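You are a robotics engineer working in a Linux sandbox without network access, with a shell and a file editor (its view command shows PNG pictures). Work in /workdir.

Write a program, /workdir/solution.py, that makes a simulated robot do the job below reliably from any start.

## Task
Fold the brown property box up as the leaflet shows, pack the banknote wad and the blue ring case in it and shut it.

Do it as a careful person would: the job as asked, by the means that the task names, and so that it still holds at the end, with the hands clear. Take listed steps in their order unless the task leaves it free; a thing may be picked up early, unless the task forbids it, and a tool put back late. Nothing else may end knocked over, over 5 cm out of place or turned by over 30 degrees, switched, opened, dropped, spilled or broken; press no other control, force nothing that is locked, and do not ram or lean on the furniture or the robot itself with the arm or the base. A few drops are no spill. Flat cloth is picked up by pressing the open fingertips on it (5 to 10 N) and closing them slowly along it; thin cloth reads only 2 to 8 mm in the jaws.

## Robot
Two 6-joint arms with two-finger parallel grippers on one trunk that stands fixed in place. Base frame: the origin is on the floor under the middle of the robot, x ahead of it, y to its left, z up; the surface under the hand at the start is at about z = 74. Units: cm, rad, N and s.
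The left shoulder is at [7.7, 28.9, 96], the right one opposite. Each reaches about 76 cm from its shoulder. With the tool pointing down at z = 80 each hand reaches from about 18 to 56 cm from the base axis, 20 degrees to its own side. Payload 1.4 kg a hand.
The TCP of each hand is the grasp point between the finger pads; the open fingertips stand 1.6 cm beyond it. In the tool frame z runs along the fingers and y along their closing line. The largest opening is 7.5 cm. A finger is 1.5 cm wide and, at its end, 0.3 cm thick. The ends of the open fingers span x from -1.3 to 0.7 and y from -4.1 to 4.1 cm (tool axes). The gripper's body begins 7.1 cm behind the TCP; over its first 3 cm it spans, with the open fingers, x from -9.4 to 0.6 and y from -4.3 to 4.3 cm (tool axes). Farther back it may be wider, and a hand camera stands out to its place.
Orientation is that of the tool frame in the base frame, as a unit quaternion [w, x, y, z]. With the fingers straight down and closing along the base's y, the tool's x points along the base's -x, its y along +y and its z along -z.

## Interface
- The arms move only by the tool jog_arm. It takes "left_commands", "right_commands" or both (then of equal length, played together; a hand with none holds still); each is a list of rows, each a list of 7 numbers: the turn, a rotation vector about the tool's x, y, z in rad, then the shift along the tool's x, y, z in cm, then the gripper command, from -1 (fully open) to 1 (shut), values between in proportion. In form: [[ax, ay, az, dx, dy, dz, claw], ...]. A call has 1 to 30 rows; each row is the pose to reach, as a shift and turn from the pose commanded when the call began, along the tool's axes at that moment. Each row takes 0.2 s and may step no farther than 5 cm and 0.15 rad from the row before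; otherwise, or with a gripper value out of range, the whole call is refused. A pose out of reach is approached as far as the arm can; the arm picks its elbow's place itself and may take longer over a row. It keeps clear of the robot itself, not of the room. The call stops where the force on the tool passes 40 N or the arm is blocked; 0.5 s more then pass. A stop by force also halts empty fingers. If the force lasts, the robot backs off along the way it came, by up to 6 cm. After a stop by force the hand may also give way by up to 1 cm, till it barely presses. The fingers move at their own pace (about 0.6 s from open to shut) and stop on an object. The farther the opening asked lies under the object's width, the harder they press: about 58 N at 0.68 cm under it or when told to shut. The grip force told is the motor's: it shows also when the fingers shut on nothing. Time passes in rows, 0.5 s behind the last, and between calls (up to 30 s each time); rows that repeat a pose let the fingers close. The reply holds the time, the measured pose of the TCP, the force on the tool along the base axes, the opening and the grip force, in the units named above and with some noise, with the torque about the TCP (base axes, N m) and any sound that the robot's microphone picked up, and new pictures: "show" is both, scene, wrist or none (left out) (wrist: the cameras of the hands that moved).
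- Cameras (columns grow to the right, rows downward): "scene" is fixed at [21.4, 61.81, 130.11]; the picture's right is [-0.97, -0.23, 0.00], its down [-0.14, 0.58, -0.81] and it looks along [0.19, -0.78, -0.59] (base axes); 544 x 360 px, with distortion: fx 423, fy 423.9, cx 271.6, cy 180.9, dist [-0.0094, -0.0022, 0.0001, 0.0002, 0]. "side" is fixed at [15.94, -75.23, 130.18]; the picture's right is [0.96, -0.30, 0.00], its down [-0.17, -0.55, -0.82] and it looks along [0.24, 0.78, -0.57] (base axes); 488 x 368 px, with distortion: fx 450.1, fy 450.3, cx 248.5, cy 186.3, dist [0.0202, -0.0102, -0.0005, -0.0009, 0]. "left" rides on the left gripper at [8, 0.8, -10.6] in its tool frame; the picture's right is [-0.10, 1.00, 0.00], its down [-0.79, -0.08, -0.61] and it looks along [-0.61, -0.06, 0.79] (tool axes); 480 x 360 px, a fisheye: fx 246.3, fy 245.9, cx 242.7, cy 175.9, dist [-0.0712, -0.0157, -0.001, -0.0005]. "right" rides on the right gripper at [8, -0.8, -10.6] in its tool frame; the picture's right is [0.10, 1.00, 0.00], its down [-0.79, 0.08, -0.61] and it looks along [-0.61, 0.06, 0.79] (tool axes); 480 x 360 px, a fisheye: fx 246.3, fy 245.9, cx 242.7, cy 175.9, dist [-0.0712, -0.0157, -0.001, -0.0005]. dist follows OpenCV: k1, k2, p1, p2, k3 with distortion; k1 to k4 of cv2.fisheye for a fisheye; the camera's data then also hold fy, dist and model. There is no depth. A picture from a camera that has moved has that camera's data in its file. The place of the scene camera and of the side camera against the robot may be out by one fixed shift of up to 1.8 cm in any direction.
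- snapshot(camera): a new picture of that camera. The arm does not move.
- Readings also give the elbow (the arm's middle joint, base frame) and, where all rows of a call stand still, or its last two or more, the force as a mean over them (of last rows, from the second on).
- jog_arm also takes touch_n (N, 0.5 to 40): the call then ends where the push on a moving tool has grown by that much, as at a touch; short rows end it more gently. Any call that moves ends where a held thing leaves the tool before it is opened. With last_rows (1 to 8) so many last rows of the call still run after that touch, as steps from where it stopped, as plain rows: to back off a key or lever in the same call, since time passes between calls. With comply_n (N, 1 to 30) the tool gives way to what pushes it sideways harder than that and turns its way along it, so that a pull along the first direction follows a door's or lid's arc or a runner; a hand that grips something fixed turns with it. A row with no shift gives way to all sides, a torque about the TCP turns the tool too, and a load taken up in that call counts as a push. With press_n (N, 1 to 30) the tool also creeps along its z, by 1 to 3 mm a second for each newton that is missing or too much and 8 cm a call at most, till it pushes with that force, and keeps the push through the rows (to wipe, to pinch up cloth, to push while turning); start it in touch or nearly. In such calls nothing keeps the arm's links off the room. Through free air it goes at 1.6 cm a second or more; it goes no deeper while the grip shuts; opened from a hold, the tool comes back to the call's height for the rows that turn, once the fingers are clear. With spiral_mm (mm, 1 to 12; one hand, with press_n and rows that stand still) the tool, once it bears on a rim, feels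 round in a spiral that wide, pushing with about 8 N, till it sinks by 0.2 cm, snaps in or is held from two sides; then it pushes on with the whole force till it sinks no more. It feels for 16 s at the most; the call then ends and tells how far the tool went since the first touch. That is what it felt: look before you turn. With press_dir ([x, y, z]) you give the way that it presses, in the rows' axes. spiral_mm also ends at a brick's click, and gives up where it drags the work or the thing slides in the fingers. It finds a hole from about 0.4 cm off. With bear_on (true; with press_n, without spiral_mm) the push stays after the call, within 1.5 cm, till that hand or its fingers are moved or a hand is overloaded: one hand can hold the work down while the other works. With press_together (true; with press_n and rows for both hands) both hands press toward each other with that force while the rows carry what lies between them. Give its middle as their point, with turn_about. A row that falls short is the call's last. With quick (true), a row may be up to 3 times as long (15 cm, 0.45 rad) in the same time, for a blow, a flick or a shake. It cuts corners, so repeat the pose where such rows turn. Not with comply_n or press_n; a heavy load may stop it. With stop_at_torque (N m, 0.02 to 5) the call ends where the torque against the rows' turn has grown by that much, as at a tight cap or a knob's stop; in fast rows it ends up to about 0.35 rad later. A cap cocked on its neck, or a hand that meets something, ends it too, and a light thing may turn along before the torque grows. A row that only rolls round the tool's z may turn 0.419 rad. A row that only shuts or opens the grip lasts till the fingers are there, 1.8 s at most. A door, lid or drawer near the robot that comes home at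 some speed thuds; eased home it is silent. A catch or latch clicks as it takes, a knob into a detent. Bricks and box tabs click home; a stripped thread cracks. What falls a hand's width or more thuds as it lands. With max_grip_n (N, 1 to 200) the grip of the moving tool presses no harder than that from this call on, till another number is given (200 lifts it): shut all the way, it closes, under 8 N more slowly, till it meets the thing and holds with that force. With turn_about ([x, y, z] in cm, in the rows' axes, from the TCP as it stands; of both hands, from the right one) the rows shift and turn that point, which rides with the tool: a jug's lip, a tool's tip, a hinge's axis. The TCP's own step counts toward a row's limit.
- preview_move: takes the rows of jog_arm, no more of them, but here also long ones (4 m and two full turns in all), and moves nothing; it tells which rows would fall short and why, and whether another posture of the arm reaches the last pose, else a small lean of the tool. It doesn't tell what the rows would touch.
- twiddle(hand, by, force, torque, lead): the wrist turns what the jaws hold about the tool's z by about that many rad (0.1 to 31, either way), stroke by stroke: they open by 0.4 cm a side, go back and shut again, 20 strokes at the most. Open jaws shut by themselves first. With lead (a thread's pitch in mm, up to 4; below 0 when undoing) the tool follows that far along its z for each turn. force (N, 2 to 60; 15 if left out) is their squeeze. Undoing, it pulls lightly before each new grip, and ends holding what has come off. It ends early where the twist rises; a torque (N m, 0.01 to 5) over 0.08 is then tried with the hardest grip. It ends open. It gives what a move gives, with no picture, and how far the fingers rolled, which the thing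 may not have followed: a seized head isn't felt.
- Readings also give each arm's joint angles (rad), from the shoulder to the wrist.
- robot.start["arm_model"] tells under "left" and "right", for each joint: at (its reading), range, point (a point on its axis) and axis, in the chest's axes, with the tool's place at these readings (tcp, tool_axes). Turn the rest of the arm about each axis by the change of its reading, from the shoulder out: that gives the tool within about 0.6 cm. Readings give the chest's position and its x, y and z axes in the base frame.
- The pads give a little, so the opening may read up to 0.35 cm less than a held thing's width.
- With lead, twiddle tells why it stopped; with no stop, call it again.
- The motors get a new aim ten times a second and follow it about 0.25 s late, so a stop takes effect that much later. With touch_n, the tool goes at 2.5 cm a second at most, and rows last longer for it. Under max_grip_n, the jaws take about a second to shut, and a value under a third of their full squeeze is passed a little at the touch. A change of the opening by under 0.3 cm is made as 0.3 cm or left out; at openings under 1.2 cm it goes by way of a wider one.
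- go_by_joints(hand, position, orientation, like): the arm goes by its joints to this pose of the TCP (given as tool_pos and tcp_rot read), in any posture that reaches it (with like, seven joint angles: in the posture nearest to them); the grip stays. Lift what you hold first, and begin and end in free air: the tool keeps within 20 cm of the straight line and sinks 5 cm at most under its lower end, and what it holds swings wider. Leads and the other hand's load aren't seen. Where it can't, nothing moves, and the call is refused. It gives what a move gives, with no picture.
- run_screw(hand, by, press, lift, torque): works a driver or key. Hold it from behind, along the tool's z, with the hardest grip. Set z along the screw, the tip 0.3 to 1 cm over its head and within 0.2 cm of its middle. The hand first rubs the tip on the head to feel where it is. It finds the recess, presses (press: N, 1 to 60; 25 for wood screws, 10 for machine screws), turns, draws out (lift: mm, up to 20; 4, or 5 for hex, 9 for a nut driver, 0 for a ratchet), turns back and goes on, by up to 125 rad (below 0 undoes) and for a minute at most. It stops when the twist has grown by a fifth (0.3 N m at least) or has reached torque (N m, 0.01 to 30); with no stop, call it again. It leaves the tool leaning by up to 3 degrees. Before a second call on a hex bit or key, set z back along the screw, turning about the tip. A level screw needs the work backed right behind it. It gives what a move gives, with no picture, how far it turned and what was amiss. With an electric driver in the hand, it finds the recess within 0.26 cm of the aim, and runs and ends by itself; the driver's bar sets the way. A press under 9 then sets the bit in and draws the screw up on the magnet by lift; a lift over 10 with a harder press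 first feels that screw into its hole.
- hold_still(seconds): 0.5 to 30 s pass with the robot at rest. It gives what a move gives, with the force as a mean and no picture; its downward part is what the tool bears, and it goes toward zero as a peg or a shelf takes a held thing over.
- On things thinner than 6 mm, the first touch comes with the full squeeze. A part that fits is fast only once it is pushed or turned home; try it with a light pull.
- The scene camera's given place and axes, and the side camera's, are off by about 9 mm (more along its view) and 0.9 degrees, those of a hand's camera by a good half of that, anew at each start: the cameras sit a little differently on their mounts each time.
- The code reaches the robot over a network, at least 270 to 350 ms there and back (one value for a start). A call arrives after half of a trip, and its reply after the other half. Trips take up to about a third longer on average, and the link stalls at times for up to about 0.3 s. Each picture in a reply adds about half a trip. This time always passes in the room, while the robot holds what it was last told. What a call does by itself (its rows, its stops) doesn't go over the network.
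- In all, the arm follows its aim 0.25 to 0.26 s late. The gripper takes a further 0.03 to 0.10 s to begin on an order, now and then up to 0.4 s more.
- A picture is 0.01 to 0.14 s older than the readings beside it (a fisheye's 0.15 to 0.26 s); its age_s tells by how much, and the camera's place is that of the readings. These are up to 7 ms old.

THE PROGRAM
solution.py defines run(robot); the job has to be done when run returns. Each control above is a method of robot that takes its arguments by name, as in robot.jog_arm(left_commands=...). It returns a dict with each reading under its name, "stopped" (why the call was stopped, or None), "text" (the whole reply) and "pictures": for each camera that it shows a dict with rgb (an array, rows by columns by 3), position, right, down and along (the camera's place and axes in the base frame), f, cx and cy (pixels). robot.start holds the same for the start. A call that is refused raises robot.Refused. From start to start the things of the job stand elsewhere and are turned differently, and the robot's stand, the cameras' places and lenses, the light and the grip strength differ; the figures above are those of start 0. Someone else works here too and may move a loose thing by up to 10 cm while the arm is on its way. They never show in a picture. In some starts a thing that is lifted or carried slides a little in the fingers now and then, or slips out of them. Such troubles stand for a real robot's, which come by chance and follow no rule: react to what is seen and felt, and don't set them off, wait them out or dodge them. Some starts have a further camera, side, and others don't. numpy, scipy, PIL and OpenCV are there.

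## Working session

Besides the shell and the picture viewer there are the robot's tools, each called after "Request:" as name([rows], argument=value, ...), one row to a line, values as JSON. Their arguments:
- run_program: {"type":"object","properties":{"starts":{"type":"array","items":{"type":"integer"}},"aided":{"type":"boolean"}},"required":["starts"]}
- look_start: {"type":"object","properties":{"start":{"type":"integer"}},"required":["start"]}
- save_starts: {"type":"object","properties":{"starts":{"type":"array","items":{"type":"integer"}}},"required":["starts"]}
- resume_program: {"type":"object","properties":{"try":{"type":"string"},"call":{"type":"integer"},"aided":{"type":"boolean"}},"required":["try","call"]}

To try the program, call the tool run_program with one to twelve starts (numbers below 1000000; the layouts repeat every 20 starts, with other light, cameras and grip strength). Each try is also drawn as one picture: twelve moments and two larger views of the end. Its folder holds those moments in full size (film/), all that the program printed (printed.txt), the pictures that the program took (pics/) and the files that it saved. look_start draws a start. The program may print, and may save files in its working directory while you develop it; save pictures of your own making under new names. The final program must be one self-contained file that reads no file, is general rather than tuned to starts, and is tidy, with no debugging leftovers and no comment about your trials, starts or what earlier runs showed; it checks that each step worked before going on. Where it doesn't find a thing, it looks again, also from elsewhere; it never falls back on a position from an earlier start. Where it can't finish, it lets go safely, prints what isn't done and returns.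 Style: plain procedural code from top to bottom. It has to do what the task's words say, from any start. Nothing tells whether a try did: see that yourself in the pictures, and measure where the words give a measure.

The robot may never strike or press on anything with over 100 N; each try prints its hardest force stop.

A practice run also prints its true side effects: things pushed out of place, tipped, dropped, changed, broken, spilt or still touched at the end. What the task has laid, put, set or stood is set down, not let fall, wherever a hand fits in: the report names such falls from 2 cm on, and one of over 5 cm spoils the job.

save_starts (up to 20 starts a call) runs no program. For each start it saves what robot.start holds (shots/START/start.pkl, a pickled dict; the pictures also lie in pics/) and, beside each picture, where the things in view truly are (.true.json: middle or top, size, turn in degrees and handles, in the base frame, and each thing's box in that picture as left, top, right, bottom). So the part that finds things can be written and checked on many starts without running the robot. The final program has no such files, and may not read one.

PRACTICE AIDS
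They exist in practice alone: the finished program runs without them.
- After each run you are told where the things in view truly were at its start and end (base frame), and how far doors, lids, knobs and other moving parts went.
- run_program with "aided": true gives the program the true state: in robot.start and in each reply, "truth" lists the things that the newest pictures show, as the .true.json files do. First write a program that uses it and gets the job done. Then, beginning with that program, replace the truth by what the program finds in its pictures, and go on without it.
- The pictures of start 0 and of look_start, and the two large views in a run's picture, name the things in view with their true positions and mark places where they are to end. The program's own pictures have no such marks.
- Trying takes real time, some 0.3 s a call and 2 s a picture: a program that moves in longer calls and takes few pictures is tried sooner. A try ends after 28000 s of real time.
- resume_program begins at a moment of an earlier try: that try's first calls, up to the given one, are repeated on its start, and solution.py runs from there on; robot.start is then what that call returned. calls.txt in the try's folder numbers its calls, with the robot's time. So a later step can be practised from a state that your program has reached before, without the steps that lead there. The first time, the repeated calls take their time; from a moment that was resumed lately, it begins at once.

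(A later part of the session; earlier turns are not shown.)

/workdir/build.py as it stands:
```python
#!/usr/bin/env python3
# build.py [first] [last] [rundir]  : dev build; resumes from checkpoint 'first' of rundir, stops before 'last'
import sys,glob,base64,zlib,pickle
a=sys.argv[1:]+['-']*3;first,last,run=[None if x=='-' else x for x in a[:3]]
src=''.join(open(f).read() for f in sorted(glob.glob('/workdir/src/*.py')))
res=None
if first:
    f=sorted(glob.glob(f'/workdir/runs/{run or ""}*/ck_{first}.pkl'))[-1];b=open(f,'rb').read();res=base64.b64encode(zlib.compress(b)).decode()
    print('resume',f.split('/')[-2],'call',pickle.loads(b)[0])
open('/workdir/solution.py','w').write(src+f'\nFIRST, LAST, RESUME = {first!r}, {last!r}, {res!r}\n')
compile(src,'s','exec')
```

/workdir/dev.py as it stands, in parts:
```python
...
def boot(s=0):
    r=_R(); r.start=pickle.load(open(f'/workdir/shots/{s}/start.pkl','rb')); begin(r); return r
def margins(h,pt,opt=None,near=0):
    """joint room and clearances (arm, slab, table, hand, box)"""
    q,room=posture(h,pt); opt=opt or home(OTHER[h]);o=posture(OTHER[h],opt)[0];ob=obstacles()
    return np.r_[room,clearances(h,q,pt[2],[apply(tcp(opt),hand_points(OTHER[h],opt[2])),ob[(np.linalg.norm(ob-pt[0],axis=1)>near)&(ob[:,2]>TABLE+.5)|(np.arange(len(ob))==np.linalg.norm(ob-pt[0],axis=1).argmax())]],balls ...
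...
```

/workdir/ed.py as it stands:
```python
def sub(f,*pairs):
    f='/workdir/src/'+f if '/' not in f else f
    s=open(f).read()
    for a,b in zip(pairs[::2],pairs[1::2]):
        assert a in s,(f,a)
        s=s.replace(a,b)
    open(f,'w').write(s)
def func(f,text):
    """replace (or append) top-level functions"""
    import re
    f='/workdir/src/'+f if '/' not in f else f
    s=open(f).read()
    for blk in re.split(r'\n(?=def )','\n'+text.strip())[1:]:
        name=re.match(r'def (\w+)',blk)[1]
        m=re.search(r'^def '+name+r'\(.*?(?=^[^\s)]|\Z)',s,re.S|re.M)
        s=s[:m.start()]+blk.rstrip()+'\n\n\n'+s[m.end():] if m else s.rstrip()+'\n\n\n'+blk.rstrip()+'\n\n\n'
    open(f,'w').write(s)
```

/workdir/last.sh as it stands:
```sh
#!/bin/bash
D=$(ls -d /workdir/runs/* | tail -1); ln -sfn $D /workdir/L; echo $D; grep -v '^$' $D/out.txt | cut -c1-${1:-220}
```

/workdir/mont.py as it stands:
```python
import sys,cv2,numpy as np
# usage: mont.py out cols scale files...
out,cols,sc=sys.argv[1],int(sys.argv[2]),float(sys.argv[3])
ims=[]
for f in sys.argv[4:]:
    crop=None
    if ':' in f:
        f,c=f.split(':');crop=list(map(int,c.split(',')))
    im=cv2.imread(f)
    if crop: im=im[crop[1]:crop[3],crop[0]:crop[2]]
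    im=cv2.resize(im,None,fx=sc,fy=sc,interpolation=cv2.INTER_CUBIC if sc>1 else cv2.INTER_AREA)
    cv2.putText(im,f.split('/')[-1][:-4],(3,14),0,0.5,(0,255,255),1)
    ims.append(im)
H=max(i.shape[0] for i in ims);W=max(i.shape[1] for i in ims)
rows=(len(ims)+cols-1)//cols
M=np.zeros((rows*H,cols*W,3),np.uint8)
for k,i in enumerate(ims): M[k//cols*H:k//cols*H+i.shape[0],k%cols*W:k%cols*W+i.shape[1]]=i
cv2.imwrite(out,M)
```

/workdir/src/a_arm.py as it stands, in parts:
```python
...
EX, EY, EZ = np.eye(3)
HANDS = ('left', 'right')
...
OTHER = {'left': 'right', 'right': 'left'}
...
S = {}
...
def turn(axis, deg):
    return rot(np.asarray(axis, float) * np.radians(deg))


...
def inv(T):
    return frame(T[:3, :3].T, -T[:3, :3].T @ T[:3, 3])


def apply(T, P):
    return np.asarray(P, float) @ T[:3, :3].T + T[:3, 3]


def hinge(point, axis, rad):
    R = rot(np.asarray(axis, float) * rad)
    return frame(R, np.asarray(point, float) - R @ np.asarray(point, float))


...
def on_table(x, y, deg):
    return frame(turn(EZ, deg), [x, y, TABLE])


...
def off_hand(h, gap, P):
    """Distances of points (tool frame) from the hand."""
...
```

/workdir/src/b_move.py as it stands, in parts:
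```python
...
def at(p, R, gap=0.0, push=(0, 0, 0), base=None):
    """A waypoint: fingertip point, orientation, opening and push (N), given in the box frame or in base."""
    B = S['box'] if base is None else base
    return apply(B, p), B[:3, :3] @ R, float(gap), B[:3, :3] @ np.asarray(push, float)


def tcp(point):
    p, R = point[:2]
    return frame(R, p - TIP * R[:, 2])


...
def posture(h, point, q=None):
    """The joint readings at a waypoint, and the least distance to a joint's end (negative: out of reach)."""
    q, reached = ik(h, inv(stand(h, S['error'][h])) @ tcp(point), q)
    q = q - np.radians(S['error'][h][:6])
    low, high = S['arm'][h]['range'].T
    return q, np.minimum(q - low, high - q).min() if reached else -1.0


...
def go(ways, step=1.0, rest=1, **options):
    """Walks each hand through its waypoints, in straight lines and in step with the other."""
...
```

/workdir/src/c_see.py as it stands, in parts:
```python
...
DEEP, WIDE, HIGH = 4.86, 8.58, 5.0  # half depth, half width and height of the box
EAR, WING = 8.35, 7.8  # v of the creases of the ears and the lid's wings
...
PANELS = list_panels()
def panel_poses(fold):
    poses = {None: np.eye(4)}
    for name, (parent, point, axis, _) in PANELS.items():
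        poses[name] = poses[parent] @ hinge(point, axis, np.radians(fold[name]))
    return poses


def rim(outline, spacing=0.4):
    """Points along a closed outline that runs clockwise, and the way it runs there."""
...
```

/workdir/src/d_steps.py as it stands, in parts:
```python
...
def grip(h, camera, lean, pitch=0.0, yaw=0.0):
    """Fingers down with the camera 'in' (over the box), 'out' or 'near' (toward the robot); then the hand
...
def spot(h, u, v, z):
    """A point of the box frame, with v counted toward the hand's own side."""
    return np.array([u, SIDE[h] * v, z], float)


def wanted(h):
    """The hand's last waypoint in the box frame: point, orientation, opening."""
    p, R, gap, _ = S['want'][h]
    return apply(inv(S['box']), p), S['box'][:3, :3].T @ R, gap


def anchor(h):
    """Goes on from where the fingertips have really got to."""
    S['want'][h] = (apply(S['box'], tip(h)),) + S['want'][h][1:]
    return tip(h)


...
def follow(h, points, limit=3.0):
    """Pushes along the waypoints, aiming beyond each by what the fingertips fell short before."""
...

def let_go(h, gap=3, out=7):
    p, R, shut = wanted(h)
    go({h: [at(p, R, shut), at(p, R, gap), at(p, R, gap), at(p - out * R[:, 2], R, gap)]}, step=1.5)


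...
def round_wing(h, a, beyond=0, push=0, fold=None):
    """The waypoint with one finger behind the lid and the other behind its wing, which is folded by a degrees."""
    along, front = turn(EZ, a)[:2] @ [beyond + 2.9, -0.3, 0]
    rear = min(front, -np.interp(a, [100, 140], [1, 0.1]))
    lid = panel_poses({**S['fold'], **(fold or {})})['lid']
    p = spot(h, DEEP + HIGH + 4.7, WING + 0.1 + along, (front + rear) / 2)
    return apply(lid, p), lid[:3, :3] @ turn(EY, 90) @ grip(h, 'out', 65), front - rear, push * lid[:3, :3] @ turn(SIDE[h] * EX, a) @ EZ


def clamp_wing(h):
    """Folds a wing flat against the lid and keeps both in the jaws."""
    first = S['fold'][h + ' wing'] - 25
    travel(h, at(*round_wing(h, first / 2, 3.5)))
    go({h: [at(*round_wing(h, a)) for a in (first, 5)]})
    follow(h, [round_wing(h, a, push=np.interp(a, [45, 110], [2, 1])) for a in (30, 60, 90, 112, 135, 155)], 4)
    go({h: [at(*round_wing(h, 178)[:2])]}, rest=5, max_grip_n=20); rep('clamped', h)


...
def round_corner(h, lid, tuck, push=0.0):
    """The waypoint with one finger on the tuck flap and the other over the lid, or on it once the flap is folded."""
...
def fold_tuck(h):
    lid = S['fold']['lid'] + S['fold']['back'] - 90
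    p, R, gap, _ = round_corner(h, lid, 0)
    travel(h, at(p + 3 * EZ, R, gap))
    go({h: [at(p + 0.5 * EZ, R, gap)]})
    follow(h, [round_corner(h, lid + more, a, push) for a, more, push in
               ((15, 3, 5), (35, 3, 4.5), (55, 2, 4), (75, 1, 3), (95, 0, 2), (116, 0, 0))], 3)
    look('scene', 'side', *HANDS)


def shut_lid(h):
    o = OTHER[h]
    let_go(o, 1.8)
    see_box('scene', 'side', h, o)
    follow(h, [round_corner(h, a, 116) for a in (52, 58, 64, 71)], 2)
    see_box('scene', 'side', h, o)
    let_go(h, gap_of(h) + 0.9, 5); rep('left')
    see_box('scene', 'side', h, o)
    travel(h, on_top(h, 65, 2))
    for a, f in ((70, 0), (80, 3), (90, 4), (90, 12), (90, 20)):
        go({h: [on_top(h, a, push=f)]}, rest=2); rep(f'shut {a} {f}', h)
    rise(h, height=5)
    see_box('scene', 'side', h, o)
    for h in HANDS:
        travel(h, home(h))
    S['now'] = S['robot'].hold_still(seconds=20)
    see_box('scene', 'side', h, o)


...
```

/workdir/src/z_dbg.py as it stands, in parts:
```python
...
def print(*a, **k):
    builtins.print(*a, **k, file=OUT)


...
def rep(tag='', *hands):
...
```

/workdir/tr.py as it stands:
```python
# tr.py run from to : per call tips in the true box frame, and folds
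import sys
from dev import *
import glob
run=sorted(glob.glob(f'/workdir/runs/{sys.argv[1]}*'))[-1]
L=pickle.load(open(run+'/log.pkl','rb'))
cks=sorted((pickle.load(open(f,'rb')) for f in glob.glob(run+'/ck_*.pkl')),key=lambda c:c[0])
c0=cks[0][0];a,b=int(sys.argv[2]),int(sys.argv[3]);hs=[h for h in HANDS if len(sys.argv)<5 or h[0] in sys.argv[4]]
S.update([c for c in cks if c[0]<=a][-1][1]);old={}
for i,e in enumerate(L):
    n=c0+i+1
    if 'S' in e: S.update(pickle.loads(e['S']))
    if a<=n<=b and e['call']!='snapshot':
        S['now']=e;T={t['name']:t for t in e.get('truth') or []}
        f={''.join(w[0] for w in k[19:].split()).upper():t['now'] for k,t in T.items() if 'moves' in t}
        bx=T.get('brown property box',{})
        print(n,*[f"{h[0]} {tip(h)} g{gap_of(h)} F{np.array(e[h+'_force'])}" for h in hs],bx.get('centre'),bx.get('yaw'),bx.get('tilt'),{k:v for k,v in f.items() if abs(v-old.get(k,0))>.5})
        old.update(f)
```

```bash
cd /workdir && ls L/pics | grep png | tr '\n' ' '; python3 tr.py 058 357 377; f=$(ls L/pics/*.png | sed -n '9,16p'); python3 mont.py m.png 4 0.9 $f
```

```text
381_scene.png 382_side.png 383_left.png 384_right.png 396_scene.png 397_side.png 398_left.png 399_right.png 411_scene.png 412_side.png 413_left.png 414_right.png 424_scene.png 425_side.png 426_left.png 427_right.png 429_scene.png 430_side.png 431_left.png 432_right.png 437_scene.png 438_side.png 439_left.png 440_right.png 442_scene.png 443_side.png 444_left.png 445_right.png 358 l [-1.35  2.56 17.64] g4.63 F[-2.4  3.8 -0.3] r [ 1.61 -5.32  8.17] g0.42 F[ 1.5 -0.7  5.7] None None None {'RLW': 172.0, 'RWT': 81.7, 'RIW': 97.4, 'ROW': 89.5, 'L': 44.3, 'FW': 89.5, 'LLW': 103.4, 'LWT': 82.2, 'LIW': 96.9, 'LOW': 89.5}
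359 l [-1.24  2.49 15.34] g4.63 F[0.1 0.7 2.2] r [ 1.61 -5.32  8.17] g0.42 F[ 0.6 -2.4  5.3] None None None {}
360 l [-2.79  2.82 13.03] g5.3 F[3.1 0.  5.3] r [ 1.54 -5.2   8.12] g0.44 F[ 0.7 -1.   4.1] None None None {'TF': 30.8, 'L': 44.9}
361 l [-2.47  3.02 12.85] g5.8 F[-2.6  2.6  7.1] r [ 1.48 -5.17  8.07] g0.44 F[-0.1 -1.2  4.9] None None None {'TF': 33.9}
362 l [-2.31  3.16 12.31] g5.8 F[-3.3  2.4 12.1] r [ 1.48 -5.16  8.08] g0.44 F[ 0.1 -0.9  3.1] None None None {'TF': 42.6, 'L': 45.7}
363 l [-2.28  3.21 11.36] g5.8 F[-5.3  5.4  7.6] r [ 1.39 -5.08  8.13] g0.44 F[-0.4 -2.4  3.8] None None None {'TF': 58.8, 'L': 46.4}
364 l [-1.81  3.29 10.69] g5.41 F[-2.6  5.3  7.9] r [ 1.42 -5.11  8.1 ] g0.42 F[ 0.7 -1.7  3.2] None None None {'TF': 72.3, 'L': 47.9}
365 l [-1.25  3.19  9.99] g4.73 F[-5.4  6.3  6.2] r [ 1.58 -5.22  8.07] g0.42 F[ 1.2 -2.1  3.8] None None None {'TF': 85.4}
366 l [-0.89  2.77  9.75] g3.77 F[-5.   8.6  6.7] r [ 1.86 -5.48  8.05] g0.42 F[ 0.1 -2.1  3.8] None None None {'TF': 90.7}
371 l [0.05 0.9  9.94] g3.72 F[-3.5  4.7  2.3] r [ -0.48 -11.63  10.63] g1.82 F[ 2.2  0.5 -3.6] [39.9, -1.2, 74.1] -104.0 0 {'TF': 75.8, 'RLW': 103.4, 'L': 49.6, 'BW': 91.2}
376 l [1.82 0.75 8.87] g3.72 F[-0.2 -1.1  2.7] r [ -0.64 -11.58  10.46] g1.82 F[ 1.2  1.2 -1.2] [41.8, -2.0, 74.1] -112.0 0 {'TF': 71.1, 'L': 58.0}
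377 l [1.27 0.88 7.75] g3.72 F[ 3.8 -3.3 -0.3] r [ -0.64 -11.58  10.46] g1.82 F[ 1.5  0.3 -0.5] [41.9, -2.0, 74.1] -112.0 0 {'TF': 66.1, 'L': 66.0}
```

View /workdir/m.png

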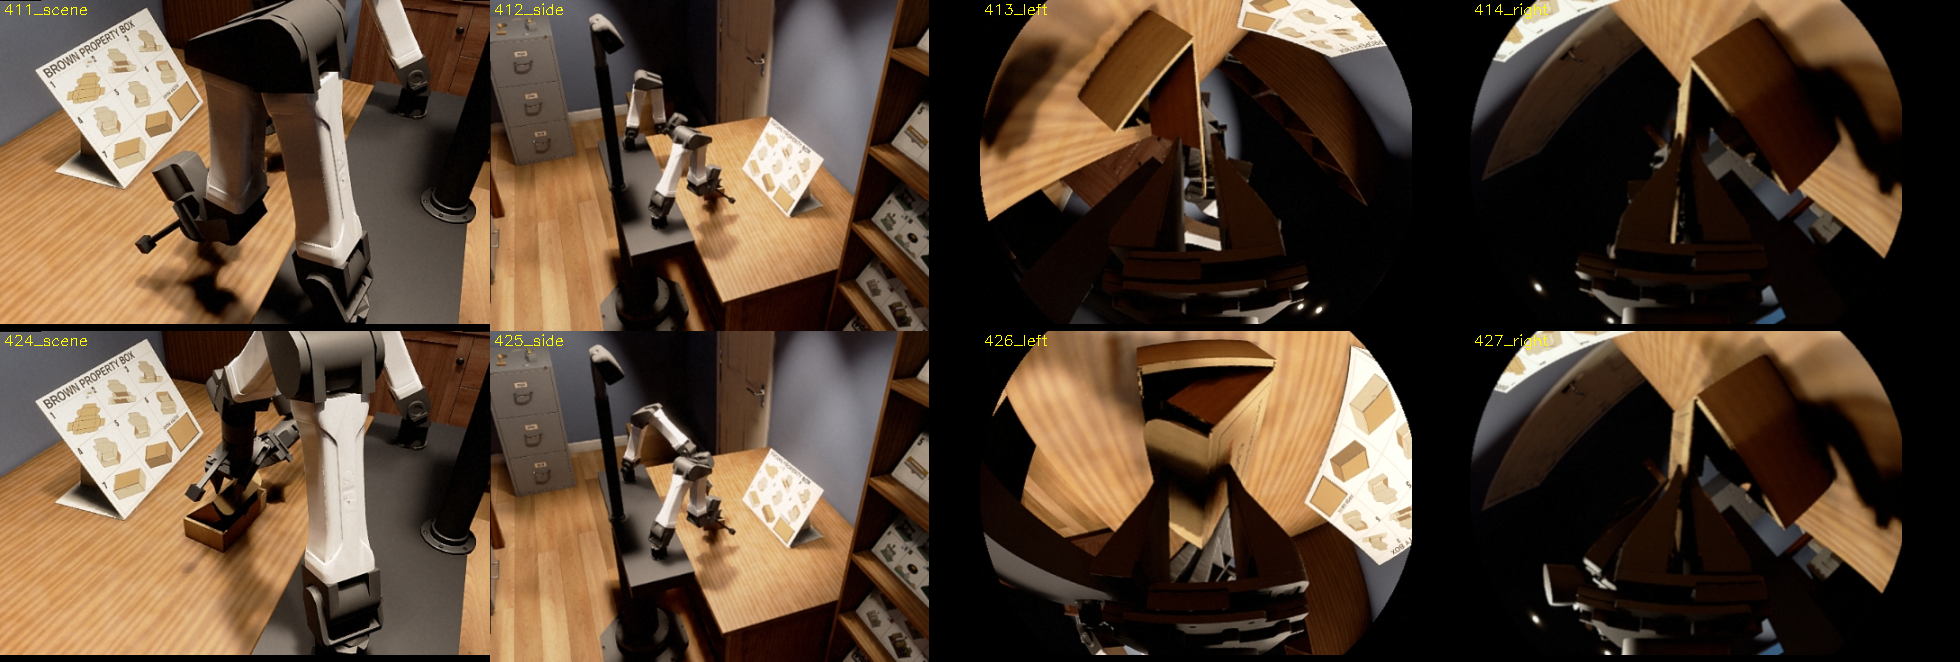

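```bash
cd /workdir && cat > t.py <<'E'
from dev import *
boot(13);S['box']=on_table(37,0,0);S['fold'].update(back=90,lid=45)
h='right'
for r,d,lean in [(4.7,2.6,65),(4.2,2.6,65),(4.2,2.0,65),(4.2,2.0,72),(4.2,2.0,78),(3.8,2.0,72),(4.7,2,75),(4.7,2,82)]:
    lid=panel_poses(S['fold'])['lid']
    pt=at(apply(lid,spot(h,DEEP+HIGH+r,WING+0.1-d,0.15)),lid[:3,:3]@turn(EY,90)@grip(h,'out',lean),0.45)
    o=[]
    for a in (0,10,20,30,45,70,90,115):
        T=panel_poses({**S['fold'],'tuck':a})['tuck']
        P=apply(S['box']@T,rim(PANELS['tuck'][3],0.2)[0])
        o.append(off_hand(h,0.45,apply(inv(tcp(pt)),P)).min())
    print(r,d,lean,np.array(o),margins(h,pt))
E
python3 t.py
```

```text
4.7 2.6 65 [0.27 0.3  0.3  0.26 0.22 0.16 0.13 0.  ] [ 0.33 30.98  5.66  4.52 23.87  0.15]
4.2 2.6 65 [0.43 0.45 0.44 0.41 0.38 0.33 0.3  0.06] [ 0.33 31.06  5.66  4.16 23.97  0.15]
4.2 2.0 65 [0.97 0.98 0.97 0.96 0.93 0.89 0.86 0.64] [ 0.34 31.65  5.69  4.16 24.46  0.15]
4.2 2.0 72 [1.65 1.65 1.65 1.63 1.6  1.54 1.49 1.17] [ 0.24 33.03  5.51  2.9  25.59  0.15]
4.2 2.0 78 [2.1  2.1  2.1  2.08 2.05 1.98 1.92 1.57] [ 0.14 33.22  5.59  1.87 26.58  0.15]
3.8 2.0 72 [1.83 1.83 1.83 1.81 1.79 1.74 1.69 1.36] [ 0.24 33.21  5.6   2.62 25.67  0.15]
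4.7 2 75 [1.6  1.61 1.6  1.58 1.55 1.49 1.43 1.11] [ 0.19 32.9   5.38  2.73 25.98  0.15]
4.7 2 82 [2.06 2.06 2.06 2.05 2.02 1.95 1.88 1.53] [ 0.04 33.11  5.53  1.57 27.11  0.15]
```

```bash
cd /workdir && cat > _e.py <<'E'
from ed import *
sub('d_steps.py',"[beyond + 2.9, -0.3, 0]","[beyond + np.interp(a, [120, 170], [2.9, 2.3]), -0.3, 0]",
"DEEP + HIGH + 4.7, WING","DEEP + HIGH + 4.5, WING","turn(EY, 90) @ grip(h, 'out', 65)","turn(EY, 90) @ grip(h, 'out', 72)",
"((15, 3, 5), (35, 3, 4.5), (55, 2, 4), (75, 1, 3), (95, 0, 2), (116, 0, 0))","((25, 1, 4), (50, 1, 3.5), (75, 1, 3), (95, 1, 2), (116, 1, 1))",
"for a in (30, 60, 90, 112, 135, 155)","for a in (30, 45, 60, 75, 90, 112, 135, 155)")
E
python3 _e.py;./build.py tuck end 054 && ./dry.py | awk '{print}' | cut -c1-130 | tail -12
```

```text
resume 054_start13 call 320
('r', 'fold_wings:1182') room*10,arm,slab,table,hand,box [ 4.58 32.86 21.36  5.68 25.61  0.  ]
('r', 'fold_wings:1183') room*10,arm,slab,table,hand,box [ 5.   32.86 19.69  5.68 26.65  0.  ]
('r', 'let_go:1112<fold_wings:1187') room*10,arm,slab,table,hand,box [ 4.58 15.33 20.38  5.68 11.27  0.  ]
('r', 'follow:919<clamp_wing:1174') room*10,arm,slab,table,hand,box [ 2.56 14.42 19.9   3.14 10.81  0.1 ]
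('r', 'clamp_wing:1175<fold_wings:1189') room*10,arm,slab,table,hand,box [ 3.12 14.27 20.64  3.14 10.65  0.  ]
('r', 'fold_wings:1190') room*10,arm,slab,table,hand,box [ 2.63 14.27  5.29  2.96 10.65  0.  ]
('l', 'follow:919<fold_tuck:1211') room*10,arm,slab,table,hand,box [ 9.22  9.92 12.33  8.44  6.2   0.  ]
('r', 'let_go:1112<shut_lid:1218') room*10,arm,slab,table,hand,box [2.63 9.62 5.98 3.12 6.84 0.  ]
('l', 'follow:919<shut_lid:1220') room*10,arm,slab,table,hand,box [ 5.11 15.52  5.92  4.57 10.56  0.  ]
('l', 'let_go:1112<shut_lid:1222') room*10,arm,slab,table,hand,box [ 4.27 15.69  5.76  4.29 10.52  0.42]
call:1298 < shut_lid:1231 < <lambda>:1243 AttributeError("type object 'R' has no attribute 'hold_still'")
 dry done
```

Request:
resume_program(try="054_start13", call=320, aided=true)

```text
start 13: the program ran to its end; ended at 781 s after 89 calls; force stops 0; side effects: none; picture: runs/059_start13/film.png
truly, at the start (base frame, cm): brown property box middle [31.1, -2.1, 74.1], turned -105.0 degrees; banknote wad middle [44.8, 27.8, 74.9], turned 92.0 degrees; brown property box inside top [31.5, -2.2, 74.2], turned -105.0 degrees; blue ring case middle [43.9, -28.7, 75.2], turned 85.0 degrees; brown property box right back ear middle [35.4, -14.0, 74.1], turned to 0.0 degrees (shut 90.0, open 0.0); brown property box right lid wing middle [42.9, -15.1, 74.1], turned to 0.0 degrees (shut 90.0, open 0.0); brown property box right inner wall middle [26.9, -18.0, 74.1], turned to -0.0 degrees (shut 90.0, open 0.0); brown property box right wall top middle [27.6, -15.5, 74.1], turned to -0.0 degrees (shut 90.0, open 0.0); brown property box right outer wall middle [28.3, -12.8, 74.1], turned to -0.0 degrees (shut 90.0, open 0.0); brown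 property box left front ear middle [26.8, 9.8, 74.1], turned to -0.0 degrees (shut 90.0, open 0.0); brown property box left outer wall middle [33.9, 8.7, 74.1], turned to -0.0 degrees (shut 90.0, open 0.0); brown property box left wall top middle [34.6, 11.3, 74.1], turned to -0.0 degrees (shut 90.0, open 0.0); brown property box back wall middle [38.2, -3.9, 74.1], turned to -0.0 degrees (shut 90.0, open 0.0); brown property box lid middle [45.2, -5.8, 74.1], turned to -0.0 degrees (shut 90.0, open 0.0); brown property box front wall middle [24.0, -0.2, 74.1], turned to 0.0 degrees (shut 90.0, open 0.0); brown property box left inner wall middle [35.3, 13.9, 74.1], turned to -0.0 degrees (shut 90.0, open 0.0)
truly, at the end (base frame, cm): brown property box middle [39.2, 0.4, 74.1], turned -96.0 degrees; banknote wad middle [39.7, 3.4, 75.1], turned 83.0 degrees; brown property box inside top [39.6, 0.3, 74.2], turned -96.0 degrees; blue ring case middle [39.0, -3.1, 75.4], turned 84.0 degrees; brown property box right wall top middle [38.3, -8.0, 79.1], turned to 81.7 degrees (shut 90.0, open 0.0); brown property box right lid wing middle [38.2, -6.9, 80.5], turned to 103.3 degrees (shut 90.0, open 0.0); brown property box left wall top middle [40.2, 8.7, 79.1], turned to 82.2 degrees (shut 90.0, open 0.0); brown property box right outer wall middle [38.3, -8.2, 76.6], turned to 89.5 degrees (shut 90.0, open 0.0); brown property box left lid wing middle [39.8, 7.7, 80.5], turned to 103.3 degrees (shut 90.0, open 0.0); brown property box right inner wall middle [38.3, -7.7, 76.7], turned to 97.4 degrees (shut 90.0, open 0.0); brown property box left outer wall middle [40.2, 8.9, 76.6], turned to 89.5 degrees (shut 90.0, open 0.0); brown property box left inner wall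 middle [40.2, 8.4, 76.7], turned to 96.9 degrees (shut 90.0, open 0.0); brown property box tuck flap middle [34.2, 0.9, 84.2], turned to 47.3 degrees (shut 90.0, open 0.0); brown property box lid middle [40.2, 0.3, 81.9], turned to 53.1 degrees (shut 90.0, open 0.0); brown property box front wall middle [34.5, 0.9, 76.6], turned to 90.7 degrees (shut 90.0, open 0.0); brown property box back wall middle [44.0, -0.2, 76.6], turned to 91.1 degrees (shut 90.0, open 0.0)
truly, parts that move: brown property box right back ear turns from 90 (shut) to 0 (open) degrees: 0 at the start, 0 to 0 on the way, 0 at the end; brown property box right lid wing turns from 90 (shut) to 0 (open) degrees: 0 at the start, -1 to 172 on the way, 103.3 at the end; brown property box right inner wall turns from 90 (shut) to 0 (open) degrees: -0 at the start, -0 to 97.4 on the way, 97.4 at the end; brown property box right wall top turns from 90 (shut) to 0 (open) degrees: -0 at the start, -0 to 81.7 on the way, 81.7 at the end; brown property box right outer wall turns from 90 (shut) to 0 (open) degrees: -0 at the start, -0 to 89.5 on the way, 89.5 at the end; brown property box left front ear turns from 90 (shut) to 0 (open) degrees: -0 at the start, -0 to -0 on the way, -0 at the end; brown property box left outer wall turns from 90 (shut) to 0 (open) degrees: -0 at the start, -0 to 89.5 on the way, 89.5 at the end; brown property box left wall top turns from 90 (shut) to 0 (open) degrees: -0 at the start, -0 to 82.2 on the way, 82.2 at the end
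```

```bash
cd /workdir && ./last.sh 200 | tail -34
```

```text
[350] f [ 4.27 -8.94  9.6 ] err [ 0.23 -0.01  0.09] g3.67/0.1 F[-0.2  2.3 -0.6] RW=71.4
[351] f [ 4.18 -8.2   9.6 ] err [ 0.11 -0.03  0.15] g3.98/0.0 F[ 0.8  2.4 -0.2] RW=86.2
[352] f [ 4.09 -7.09  9.6 ] err [ 0.07 -0.15  0.02] g3.69/0.2 F[ 1.8  3.3 -0.5] RW=106
[353] f [ 4.17 -6.19  9.6 ] err [ 0.05 -0.1  -0.06] g2.31/0.2 F[ 0.8  2.3 -0.6] box [37.1, 0.6, 74.1] y1 t0 RW=131
[354] f [ 4.52 -5.78  9.59] err [ 0.12 -0.15  0.  ] g1.43/0.4 F[ 0.8  2.6 -0.6] box [37.0, 0.6, 74.1] y1 t0 RW=152
[355] clamped RW=172 | r tip [ 4.94 -5.84  9.55] err [-0.04 -0.23 -0.03] gap 0.39
[356] lid back=91 lid=43.9 | l tip [1.5  5.86 7.96] err [-0.14  0.25 -0.25] gap 0.34 | r tip [ 1.59 -5.86  8.08] err [-0.04 -0.25 -0.13] gap 0.36
[361] see box [37.3, 0.7, 74.2] y0 t1 LW=103
[361] after tuck 
[361] == before tuck2
[364] f [-2.06  2.5  13.66] err [-0.36  0.09 -0.42] g5.51/0.1 F[-1.2  0.3 -2.8] box [37.3, 0.7, 74.1] y0 t0 lid=44.8 tuck=32.8
[365] f [-2.19  2.5  12.33] err [-0.14  0.25 -0.14] g5.8/0.1 F[ 0.8 -0.4 -3.3] tuck=50.9
[366] f [-2.01  2.5  10.94] err [-0.02  0.35 -0.01] g5.51/0.0 F[ 2.2 -1.1 -3. ] box [37.4, 0.7, 74.1] y-1 t0 tuck=72.5
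[367] f [-1.68  2.5   9.97] err [0.12 0.34 0.07] g4.73/0.1 F[ 2.  -1.3 -1.6] box [37.6, 0.7, 74.1] y-1 t0 tuck=90.9
[368] f [-1.18  2.5   9.22] err [ 0.25 -0.03  0.25] g3.69/0.2 F[ 2.2 -2.1 -2.5] box [37.9, 0.6, 74.1] y-2 t0 tuck=108
[372] after tuck2 
[372] == before shut
[377] see box [38.3, 0.3, 74.1] y-3 t0 lid=43.9 RW=103 tuck=105
[378] f [-1.72  2.5   8.45] err [ 0.18 -0.3   0.48] g3.69/1.0 F[ 1.9 -1.  -2.7] box [39.2, -0.3, 74.1] y-5 t0 lid=52 tuck=99
[379] f [-1.72  2.5   8.45] err [ 0.09 -0.17  0.1 ] g3.69/1.0 F[ 0.8 -0.2 -1.6] box [39.4, -0.2, 74.1] y-5 t0 lid=54.6 tuck=97.1
[380] f [-2.03  2.5   7.75] err [ 0.07 -0.28  0.06] g3.69/1.1 F[ 0.7 -0.  -1.2] lid=60.8
[381] f [-2.28  2.5   7.01] err [ 0.02 -0.07 -0.  ] g3.69/1.0 F[-1.1  1.2  1.6] box [39.5, -0.2, 74.1] y-5 t0 lid=65.9 tuck=94.4
[382] f [-2.46  2.5   6.13] err [-0.05  0.15 -0.13] g3.69/0.8 F[-1.5  1.2  1.8] box [39.6, -0.1, 74.1] y-6 t0 lid=73.1 tuck=90.8
[387] left
[391] see box [39.6, 0.0, 74.1] y-6 t0 lid=44.4 tuck=61.2
[393] shut 70 0 lid=63.6 tuck=60.1 | l tip [-1.12 -0.09  8.06] err [ 0.47 -0.09  0.24] gap 0.0
[394] shut 80 3 box [39.4, 0.3, 74.1] y-6 t0 lid=80.2 | l tip [-1.97  0.15  6.3 ] err [ 0.    0.15 -0.36] gap 0.0
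[395] shut 90 4 box [39.3, 0.4, 74.1] y-6 t0 front=91.5 lid=87 tuck=51.5 | l tip [-2.07  0.16  5.43] err [ 0.07  0.16 -0.02] gap 0.0
[396] shut 90 12 tuck=45.1 | l tip [-2.06 -0.    5.49] err [ 0.08 -0.    0.04] gap 0.0
[397] shut 90 20 tuck=38 | l tip [-2.18 -0.06  5.32] err [-0.04 -0.06 -0.13] gap 0.0
[402] see box [39.2, 0.4, 74.1] y-6 t0 lid=53.1 tuck=47.3
[409] after shut 
[409] == before end
[409] cpu 2.56
```

```bash
cd /workdir && cat > _e.py <<'E'
from ed import *
sub('d_steps.py',"(95, 1, 2), (116, 1, 1))], 3)\n","(95, 1, 2), (110, 1, 1))], 3)\n    go({h: [at(*round_corner(h, lid + 1, 116)[:2], 0, -EZ)]}, rest=5, max_grip_n=10); rep('corner', h)\n",
"    follow(h, [round_corner(h, a, 116) for a in (52, 58, 64, 71)], 2)\n",
"""    p, R, lid = anchor(h), wanted(h)[1], S['fold']['lid'] + S['fold']['back'] - 90
    for a in (54, 62, 67, 72):
        go({h: [at(p, R, 0, -1.5 * EZ, base=S['box'] @ hinge((DEEP, 0, HIGH), -EY, np.radians(a - lid)))]}); rep(f'lid {a}', h)
""",
"def let_go(h, gap=3, out=7):","def let_go(h, gap=3, out=7):",
"at(p - out * R[:, 2], R, gap)]}, step=1.5)","at(p - out * R[:, 2], R, gap)]}, step=1.5, max_grip_n=200)")
E
python3 _e.py;./build.py tuck2 end 059
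```

```text
resume 059_start13 call 361
```

Request:
resume_program(try="059_start13", call=361, aided=true)

```text
start 13: the program ran to its end; ended at 784 s after 51 calls; force stops 0; side effects: none; picture: runs/060_start13/film.png
truly, at the start (base frame, cm): brown property box middle [31.1, -2.1, 74.1], turned -105.0 degrees; banknote wad middle [44.8, 27.8, 74.9], turned 92.0 degrees; brown property box inside top [31.5, -2.2, 74.2], turned -105.0 degrees; blue ring case middle [43.9, -28.7, 75.2], turned 85.0 degrees; brown property box right back ear middle [35.4, -14.0, 74.1], turned to 0.0 degrees (shut 90.0, open 0.0); brown property box right lid wing middle [42.9, -15.1, 74.1], turned to 0.0 degrees (shut 90.0, open 0.0); brown property box right inner wall middle [26.9, -18.0, 74.1], turned to -0.0 degrees (shut 90.0, open 0.0); brown property box right wall top middle [27.6, -15.5, 74.1], turned to -0.0 degrees (shut 90.0, open 0.0); brown property box right outer wall middle [28.3, -12.8, 74.1], turned to -0.0 degrees (shut 90.0, open 0.0); brown property box left front ear middle [26.8, 9.8, 74.1], turned to -0.0 degrees (shut 90.0, open 0.0); brown property box left outer wall middle [33.9, 8.7, 74.1], turned to -0.0 degrees (shut 90.0, open 0.0); brown property box left wall top middle [34.6, 11.3, 74.1], turned to -0.0 degrees (shut 90.0, open 0.0); brown property box back wall middle [38.2, -3.9, 74.1], turned to -0.0 degrees (shut 90.0, open 0.0); brown property box lid middle [45.2, -5.8, 74.1], turned to -0.0 degrees (shut 90.0, open 0.0); brown property box front wall middle [24.0, -0.2, 74.1], turned to 0.0 degrees (shut 90.0, open 0.0); brown property box left inner wall middle [35.3, 13.9, 74.1], turned to -0.0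 degrees (shut 90.0, open 0.0)
truly, at the end (base frame, cm): brown property box middle [39.4, 0.4, 74.1], turned -97.0 degrees; brown property box right wall top middle [38.4, -7.9, 79.1], turned to 81.7 degrees (shut 90.0, open 0.0); brown property box left wall top middle [40.4, 8.7, 79.1], turned to 82.2 degrees (shut 90.0, open 0.0); brown property box right outer wall middle [38.4, -8.2, 76.6], turned to 89.5 degrees (shut 90.0, open 0.0); brown property box right inner wall middle [38.5, -7.7, 76.7], turned to 97.4 degrees (shut 90.0, open 0.0); brown property box left outer wall middle [40.4, 8.9, 76.6], turned to 89.5 degrees (shut 90.0, open 0.0); brown property box left inner wall middle [40.3, 8.4, 76.7], turned to 96.9 degrees (shut 90.0, open 0.0); brown property box left lid wing middle [40.2, 7.7, 77.1], turned to 103.2 degrees (shut 90.0, open 0.0); brown property box front wall middle [34.6, 0.9, 76.6], turned to 89.3 degrees (shut 90.0, open 0.0); brown property box tuck flap middle [34.8, 0.9, 76.5], turned to 88.0 degrees (shut 90.0, open 0.0); brown property box lid middle [39.4, 0.4, 78.9], turned to 91.5 degrees (shut 90.0, open 0.0); brown property box back wall middle [44.2, -0.2, 76.6], turned to 91.0 degrees (shut 90.0, open 0.0)
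truly, parts that move: brown property box right back ear turns from 90 (shut) to 0 (open) degrees: 0 at the start, 0 to 0 on the way, 0 at the end; brown property box right lid wing turns from 90 (shut) to 0 (open) degrees: 0 at the start, -1 to 172 on the way, 103.3 at the end; brown property box right inner wall turns from 90 (shut) to 0 (open) degrees: -0 at the start, -0 to 97.4 on the way, 97.4 at the end; brown property box right wall top turns from 90 (shut) to 0 (open) degrees: -0 at the start, -0 to 81.7 on the way, 81.7 at the end; brown property box right outer wall turns from 90 (shut) to 0 (open) degrees: -0 at the start, -0 to 89.5 on the way, 89.5 at the end; brown property box left front ear turns from 90 (shut) to 0 (open) degrees: -0 at the start, -0 to 89.4 on the way, 89.4 at the end; brown property box left outer wall turns from 90 (shut) to 0 (open) degrees: -0 at the start, -0 to 89.5 on the way, 89.5 at the end; brown property box left wall top turns from 90 (shut) to 0 (open) degrees: -0 at the start, -0 to 82.2 on the way, 82.2 at the end
```

```bash
cd /workdir && ./last.sh 200 | tail -34
```

```text
/workdir/runs/060_start13
[361] == before tuck2
[364] f [-2.06  2.5  13.66] err [-0.38  0.11 -0.37] g5.51/0.0 F[-1.   0.  -3.2] box [37.3, 0.7, 74.1] y0 t0 back=91.2 front=89.5 LI=96.9 LO=89.5 LT=82.2 LW=103 lid=44.8 RI=97.4 RO=89.5 RT=81.7 RW=172 
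[365] f [-2.19  2.5  12.33] err [-0.17  0.3  -0.23] g5.8/0.0 F[ 1.2 -0.9 -3.9] tuck=51.4
[366] f [-2.01  2.5  10.94] err [-0.02  0.36  0.05] g5.51/0.0 F[ 2.2 -1.2 -2.9] box [37.4, 0.7, 74.1] y-1 t0 tuck=72.2
[367] f [-1.68  2.5   9.97] err [0.07 0.35 0.16] g4.73/0.7 F[ 2.4 -1.8 -2.5] box [37.6, 0.7, 74.1] y-1 t0 tuck=88.4
[368] f [-1.34  2.5   9.4 ] err [ 0.11  0.01 -0.01] g4.03/0.3 F[ 2. -2. -2.] box [37.8, 0.6, 74.1] y-2 t0 tuck=103
[369] corner tuck=115 | l tip [-0.97  2.42  9.55] err [ 0.21 -0.08  0.33] gap 3.04
[373] after tuck2 
[373] == before shut
[378] see RW=112
[379] lid 54 lid=52.8 | l tip [-2.06  2.43  8.73] err [ 0.05 -0.02  0.07] gap 2.99
[380] lid 62 lid=61.6 | l tip [-2.55  2.47  7.67] err [0.   0.01 0.02] gap 2.94
[381] lid 67 box [38.4, 0.6, 74.1] y-3 t0 lid=71.6 RW=104 | l tip [-2.72  2.58  6.86] err [ 0.03  0.13 -0.13] gap 1.98
[382] lid 72 box [39.4, 0.4, 74.1] y-7 t0 lid=83.1 tuck=95.8 | l tip [-2.95  2.65  6.13] err [-0.05  0.2  -0.19] gap 0.05
[386] see LFE=89.4
[387] >> ['stopped in row 1 (left hand): the held thing left the tool; the commanded pose is now the measured one']
[388] left
[395] shut 70 0 | l tip [-1.55  0.16  7.75] err [ 0.04  0.16 -0.07] gap 0.0
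[396] shut 80 3 | l tip [-2.69  0.51  5.87] err [-0.73  0.51 -0.79] gap 0.0
[397] shut 90 4 | l tip [-2.67  0.47  4.96] err [-0.53  0.47 -0.49] gap 0.0
[398] shut 90 12 | l tip [-2.59  0.38  4.98] err [-0.45  0.38 -0.47] gap 0.0
[399] shut 90 20 | l tip [-2.72  0.42  4.91] err [-0.58  0.42 -0.54] gap 0.0
[404] see lid=91.5 tuck=88
[412] after shut 
[412] == before end
[412] cpu 1.05
```

```bash
cd /workdir && cat > t.py <<'E'
from dev import *
boot(13)
for h in HANDS:
  for x,y in ((37,0),(40,0),(42,4),(42,-4)):
    S['box']=on_table(x,y,0)
    for lid in (55,62,69):
      S['fold'].update(back=90,lid=lid);o=[]
      for lean in (72,80):
        T=panel_poses(S['fold'])['lid']
        pt=at(apply(T,spot(h,DEEP+HIGH+4.5,WING+0.1-2.3,0.15)),T[:3,:3]@turn(EY,90)@grip(h,'out',lean),0.45)
        o.append(margins(h,pt,at(*round_corner(OTHER[h],lid,116)))[:5])
      print(h,x,y,lid,*o)
E
python3 t.py
```

```text
left 37 0 55 [-0.05  9.52  2.55  3.27  7.03] [-0.13 10.33  3.52  2.16  7.38]
left 37 0 62 [-0.25  9.52  0.91  3.41  7.03] [-0.28 10.33  2.55  2.51  7.38]
left 37 0 69 [-0.42  9.52 -0.04  3.09  7.03] [-0.41 10.33  1.91  2.7   7.38]
left 40 0 55 [0.08 9.52 5.31 3.27 7.03] [ 0.01 10.33  6.48  2.16  7.38]
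left 40 0 62 [-0.1   9.52  3.81  3.41  7.03] [-0.13 10.33  5.52  2.51  7.38]
left 40 0 69 [-0.27  9.52  2.87  3.09  7.03] [-0.26 10.33  4.86  2.7   7.38]
left 42 4 55 [0.26 9.52 7.45 3.27 7.03] [ 0.23 10.33  8.74  2.16  7.38]
left 42 4 62 [0.05 9.52 5.79 3.41 7.03] [ 0.05 10.33  7.55  2.51  7.38]
left 42 4 69 [-0.15  9.52  4.69  3.09  7.03] [-0.11 10.33  6.77  2.7   7.38]
left 42 -4 55 [0.15 9.52 7.29 3.27 7.03] [ 0.06 10.33  8.55  2.16  7.38]
left 42 -4 62 [-0.01  9.52  5.96  3.41  7.03] [-0.06 10.33  7.69  2.51  7.38]
left 42 -4 69 [-0.15  9.52  5.12  3.09  7.03] [-0.17 10.33  7.07  2.7   7.38]
right 37 0 55 [-0.05  9.52  2.54  3.27  7.03] [-0.13 10.33  3.52  2.16  7.38]
right 37 0 62 [-0.25  9.52  0.91  3.41  7.03] [-0.28 10.33  2.55  2.51  7.38]
right 37 0 69 [-0.42  9.52 -0.04  3.09  7.03] [-0.41 10.33  1.91  2.7   7.38]
right 40 0 55 [0.08 9.52 5.31 3.27 7.03] [ 0.01 10.33  6.48  2.16  7.38]
right 40 0 62 [-0.1   9.52  3.81  3.41  7.03] [-0.13 10.33  5.52  2.51  7.38]
right 40 0 69 [-0.27  9.52  2.87  3.09  7.03] [-0.26 10.33  4.86  2.7   7.38]
right 42 4 55 [0.15 9.52 7.29 3.27 7.03] [ 0.06 10.33  8.55  2.16  7.38]
right 42 4 62 [-0.01  9.52  5.96  3.41  7.03] [-0.06 10.33  7.69  2.51  7.38]
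right 42 4 69 [-0.15  9.52  5.12  3.09  7.03] [-0.17 10.33  7.07  2.7   7.38]
right 42 -4 55 [0.26 9.52 7.44 3.27 7.03] [ 0.22 10.33  8.73  2.16  7.38]
right 42 -4 62 [0.05 9.52 5.78 3.41 7.03] [ 0.05 10.33  7.55  2.51  7.38]
right 42 -4 69 [-0.15  9.52  4.69  3.09  7.03] [-0.11 10.33  6.77  2.7   7.38]
```

```bash
cd /workdir && cat > t.py <<'E'
from dev import *
boot(13)
h='right'
def wing(h,lid,lean=72):
    T=panel_poses({**S['fold'],'back':90,'lid':lid})['lid']
    return at(apply(T,spot(h,DEEP+HIGH+4.5,WING+0.1-2.3,0.15)),T[:3,:3]@turn(EY,90)@grip(h,'out',lean),0.45)
print(S['arm'][h]['range'].T)
for x in (37,41,45):
  for y in (-4,4):
    for a in (-20,-10,0,10,20):
        S['box']=on_table(x,y,a);S['fold'].update(back=90,lid=68)
        print(x,y,a,margins(h,wing(h,68),at(*round_corner(OTHER[h],68,116)))[[0,2,3]],posture(h,wing(h,68))[0],margins('left',wing('left',45))[[0,2]],margins('left',at(*round_corner('left',68,116)))[[0,2]])
E
python3 t.py
```

```text
[[-2.58 -1.54  0.03 -1.54  0.03 -2.06]
 [ 3.02  2.06  3.05  1.54  3.11  2.06]]
37 -4 -20 [-0.86 -5.    3.22] [ 0.5   1.25  2.85 -2.39  1.15 -1.26] [ 0.27 14.7 ] [0.67 7.78]
37 -4 -10 [-0.67 -3.69  3.22] [ 0.32  1.14  2.8  -2.21  0.79 -1.32] [0.45 9.34] [0.69 7.47]
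37 -4 0 [-0.38 -0.18  3.22] [ 0.19  1.02  2.71 -1.92  0.5  -1.42] [0.19 5.33] [0.75 7.53]
37 -4 10 [0.08 4.25 3.22] [ 0.12  0.89  2.59 -1.46  0.27 -1.64] [-0.01  2.26] [0.84 7.77]
37 -4 20 [-0.4  13.27  3.22] [ 0.09  0.75  2.29 -0.21  0.12 -2.46] [-0.13  0.31] [0.96 7.33]
37 4 -20 [-0.55 -5.    3.22] [ 0.81  1.08  2.7  -2.09  1.46 -1.22] [-0.35 15.55] [0.45 7.78]
37 4 -10 [-0.49 -2.63  3.22] [ 0.64  1.05  2.67 -2.03  1.11 -1.26] [ 0.25 11.75] [0.44 7.47]
37 4 0 [-0.35  0.47  3.22] [ 0.5   1.01  2.61 -1.88  0.8  -1.32] [0.37 6.01] [0.47 7.53]
37 4 10 [-0.13  4.11  3.22] [ 0.4   0.96  2.5  -1.66  0.53 -1.4 ] [-0.02  2.25] [0.54 7.77]
37 4 20 [0.22 8.35 3.22] [ 0.34  0.91  2.37 -1.31  0.31 -1.58] [-0.29  0.17] [0.63 7.33]
41 -4 -20 [-0.61 -2.73  3.22] [ 0.41  1.11  2.75 -2.15  1.06 -1.27] [ 0.25 18.88] [ 0.8  11.68]
41 -4 -10 [-0.43  0.21  3.22] [ 0.27  1.03  2.68 -1.97  0.74 -1.33] [ 0.41 13.13] [ 0.81 11.37]
41 -4 0 [-0.17  3.81  3.22] [ 0.17  0.96  2.58 -1.71  0.47 -1.43] [0.34 8.85] [ 0.85 10.89]
41 -4 10 [0.22 8.32 3.22] [ 0.11  0.87  2.44 -1.26  0.25 -1.67] [0.14 5.37] [ 0.93 10.24]
41 -4 20 [-0.49 17.27  3.22] [ 0.08  0.82  2.08  0.02  0.12 -2.55] [0.01 2.68] [1.04 9.91]
41 4 -20 [-0.4  -1.62  3.22] [ 0.7   1.02  2.6  -1.94  1.34 -1.23] [-0.41 19.53] [ 0.59 11.68]
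41 4 -10 [-0.32  1.01  3.22] [ 0.56  1.    2.56 -1.86  1.03 -1.27] [ 0.24 15.56] [ 0.57 11.37]
41 4 0 [-0.17  4.26  3.22] [ 0.44  0.98  2.48 -1.71  0.74 -1.33] [0.4  9.51] [ 0.59 10.89]
41 4 10 [0.05 8.02 3.22] [ 0.36  0.95  2.36 -1.49  0.49 -1.43] [0.16 5.32] [ 0.64 10.24]
41 4 20 [ 0.24 12.43  3.22] [ 0.31  0.92  2.2  -1.11  0.27 -1.63] [-0.08  2.26] [0.72 9.91]
45 -4 -20 [-0.4   1.1   3.22] [ 0.35  1.02  2.62 -1.94  1.   -1.28] [ 0.23 22.45] [ 0.77 15.42]
45 -4 -10 [-0.24  4.15  3.22] [ 0.23  0.98  2.54 -1.77  0.7  -1.34] [ 0.38 17.03] [ 0.94 14.3 ]
45 -4 0 [0.01 7.8  3.22] [ 0.14  0.94  2.42 -1.53  0.45 -1.45] [ 0.49 12.57] [ 0.97 13.66]
45 -4 10 [ 0.21 12.38  3.22] [ 0.1   0.89  2.27 -1.09  0.24 -1.69] [0.27 8.89] [ 1.04 13.3 ]
45 -4 20 [-0.56 21.27  3.22] [ 0.07  0.91  1.85  0.23  0.12 -2.62] [0.14 5.87] [ 1.13 12.92]
45 4 -20 [-0.25  1.98  3.22] [ 0.61  1.    2.49 -1.79  1.26 -1.24] [-0.46 23.52] [ 0.62 15.35]
45 4 -10 [-0.17  4.76  3.22] [ 0.49  0.98  2.43 -1.7   0.96 -1.29] [ 0.23 19.46] [ 0.71 14.04]
45 4 0 [-0.02  8.12  3.22] [ 0.39  0.97  2.33 -1.55  0.69 -1.35] [ 0.38 13.23] [ 0.72 13.27]
45 4 10 [ 0.21 11.96  3.22] [ 0.32  0.97  2.2  -1.33  0.45 -1.45] [0.32 8.86] [ 0.76 12.99]
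45 4 20 [ 0.21 16.55  3.22] [ 0.28  0.96  2.02 -0.92  0.25 -1.68] [0.09 5.47] [ 0.84 12.92]
```

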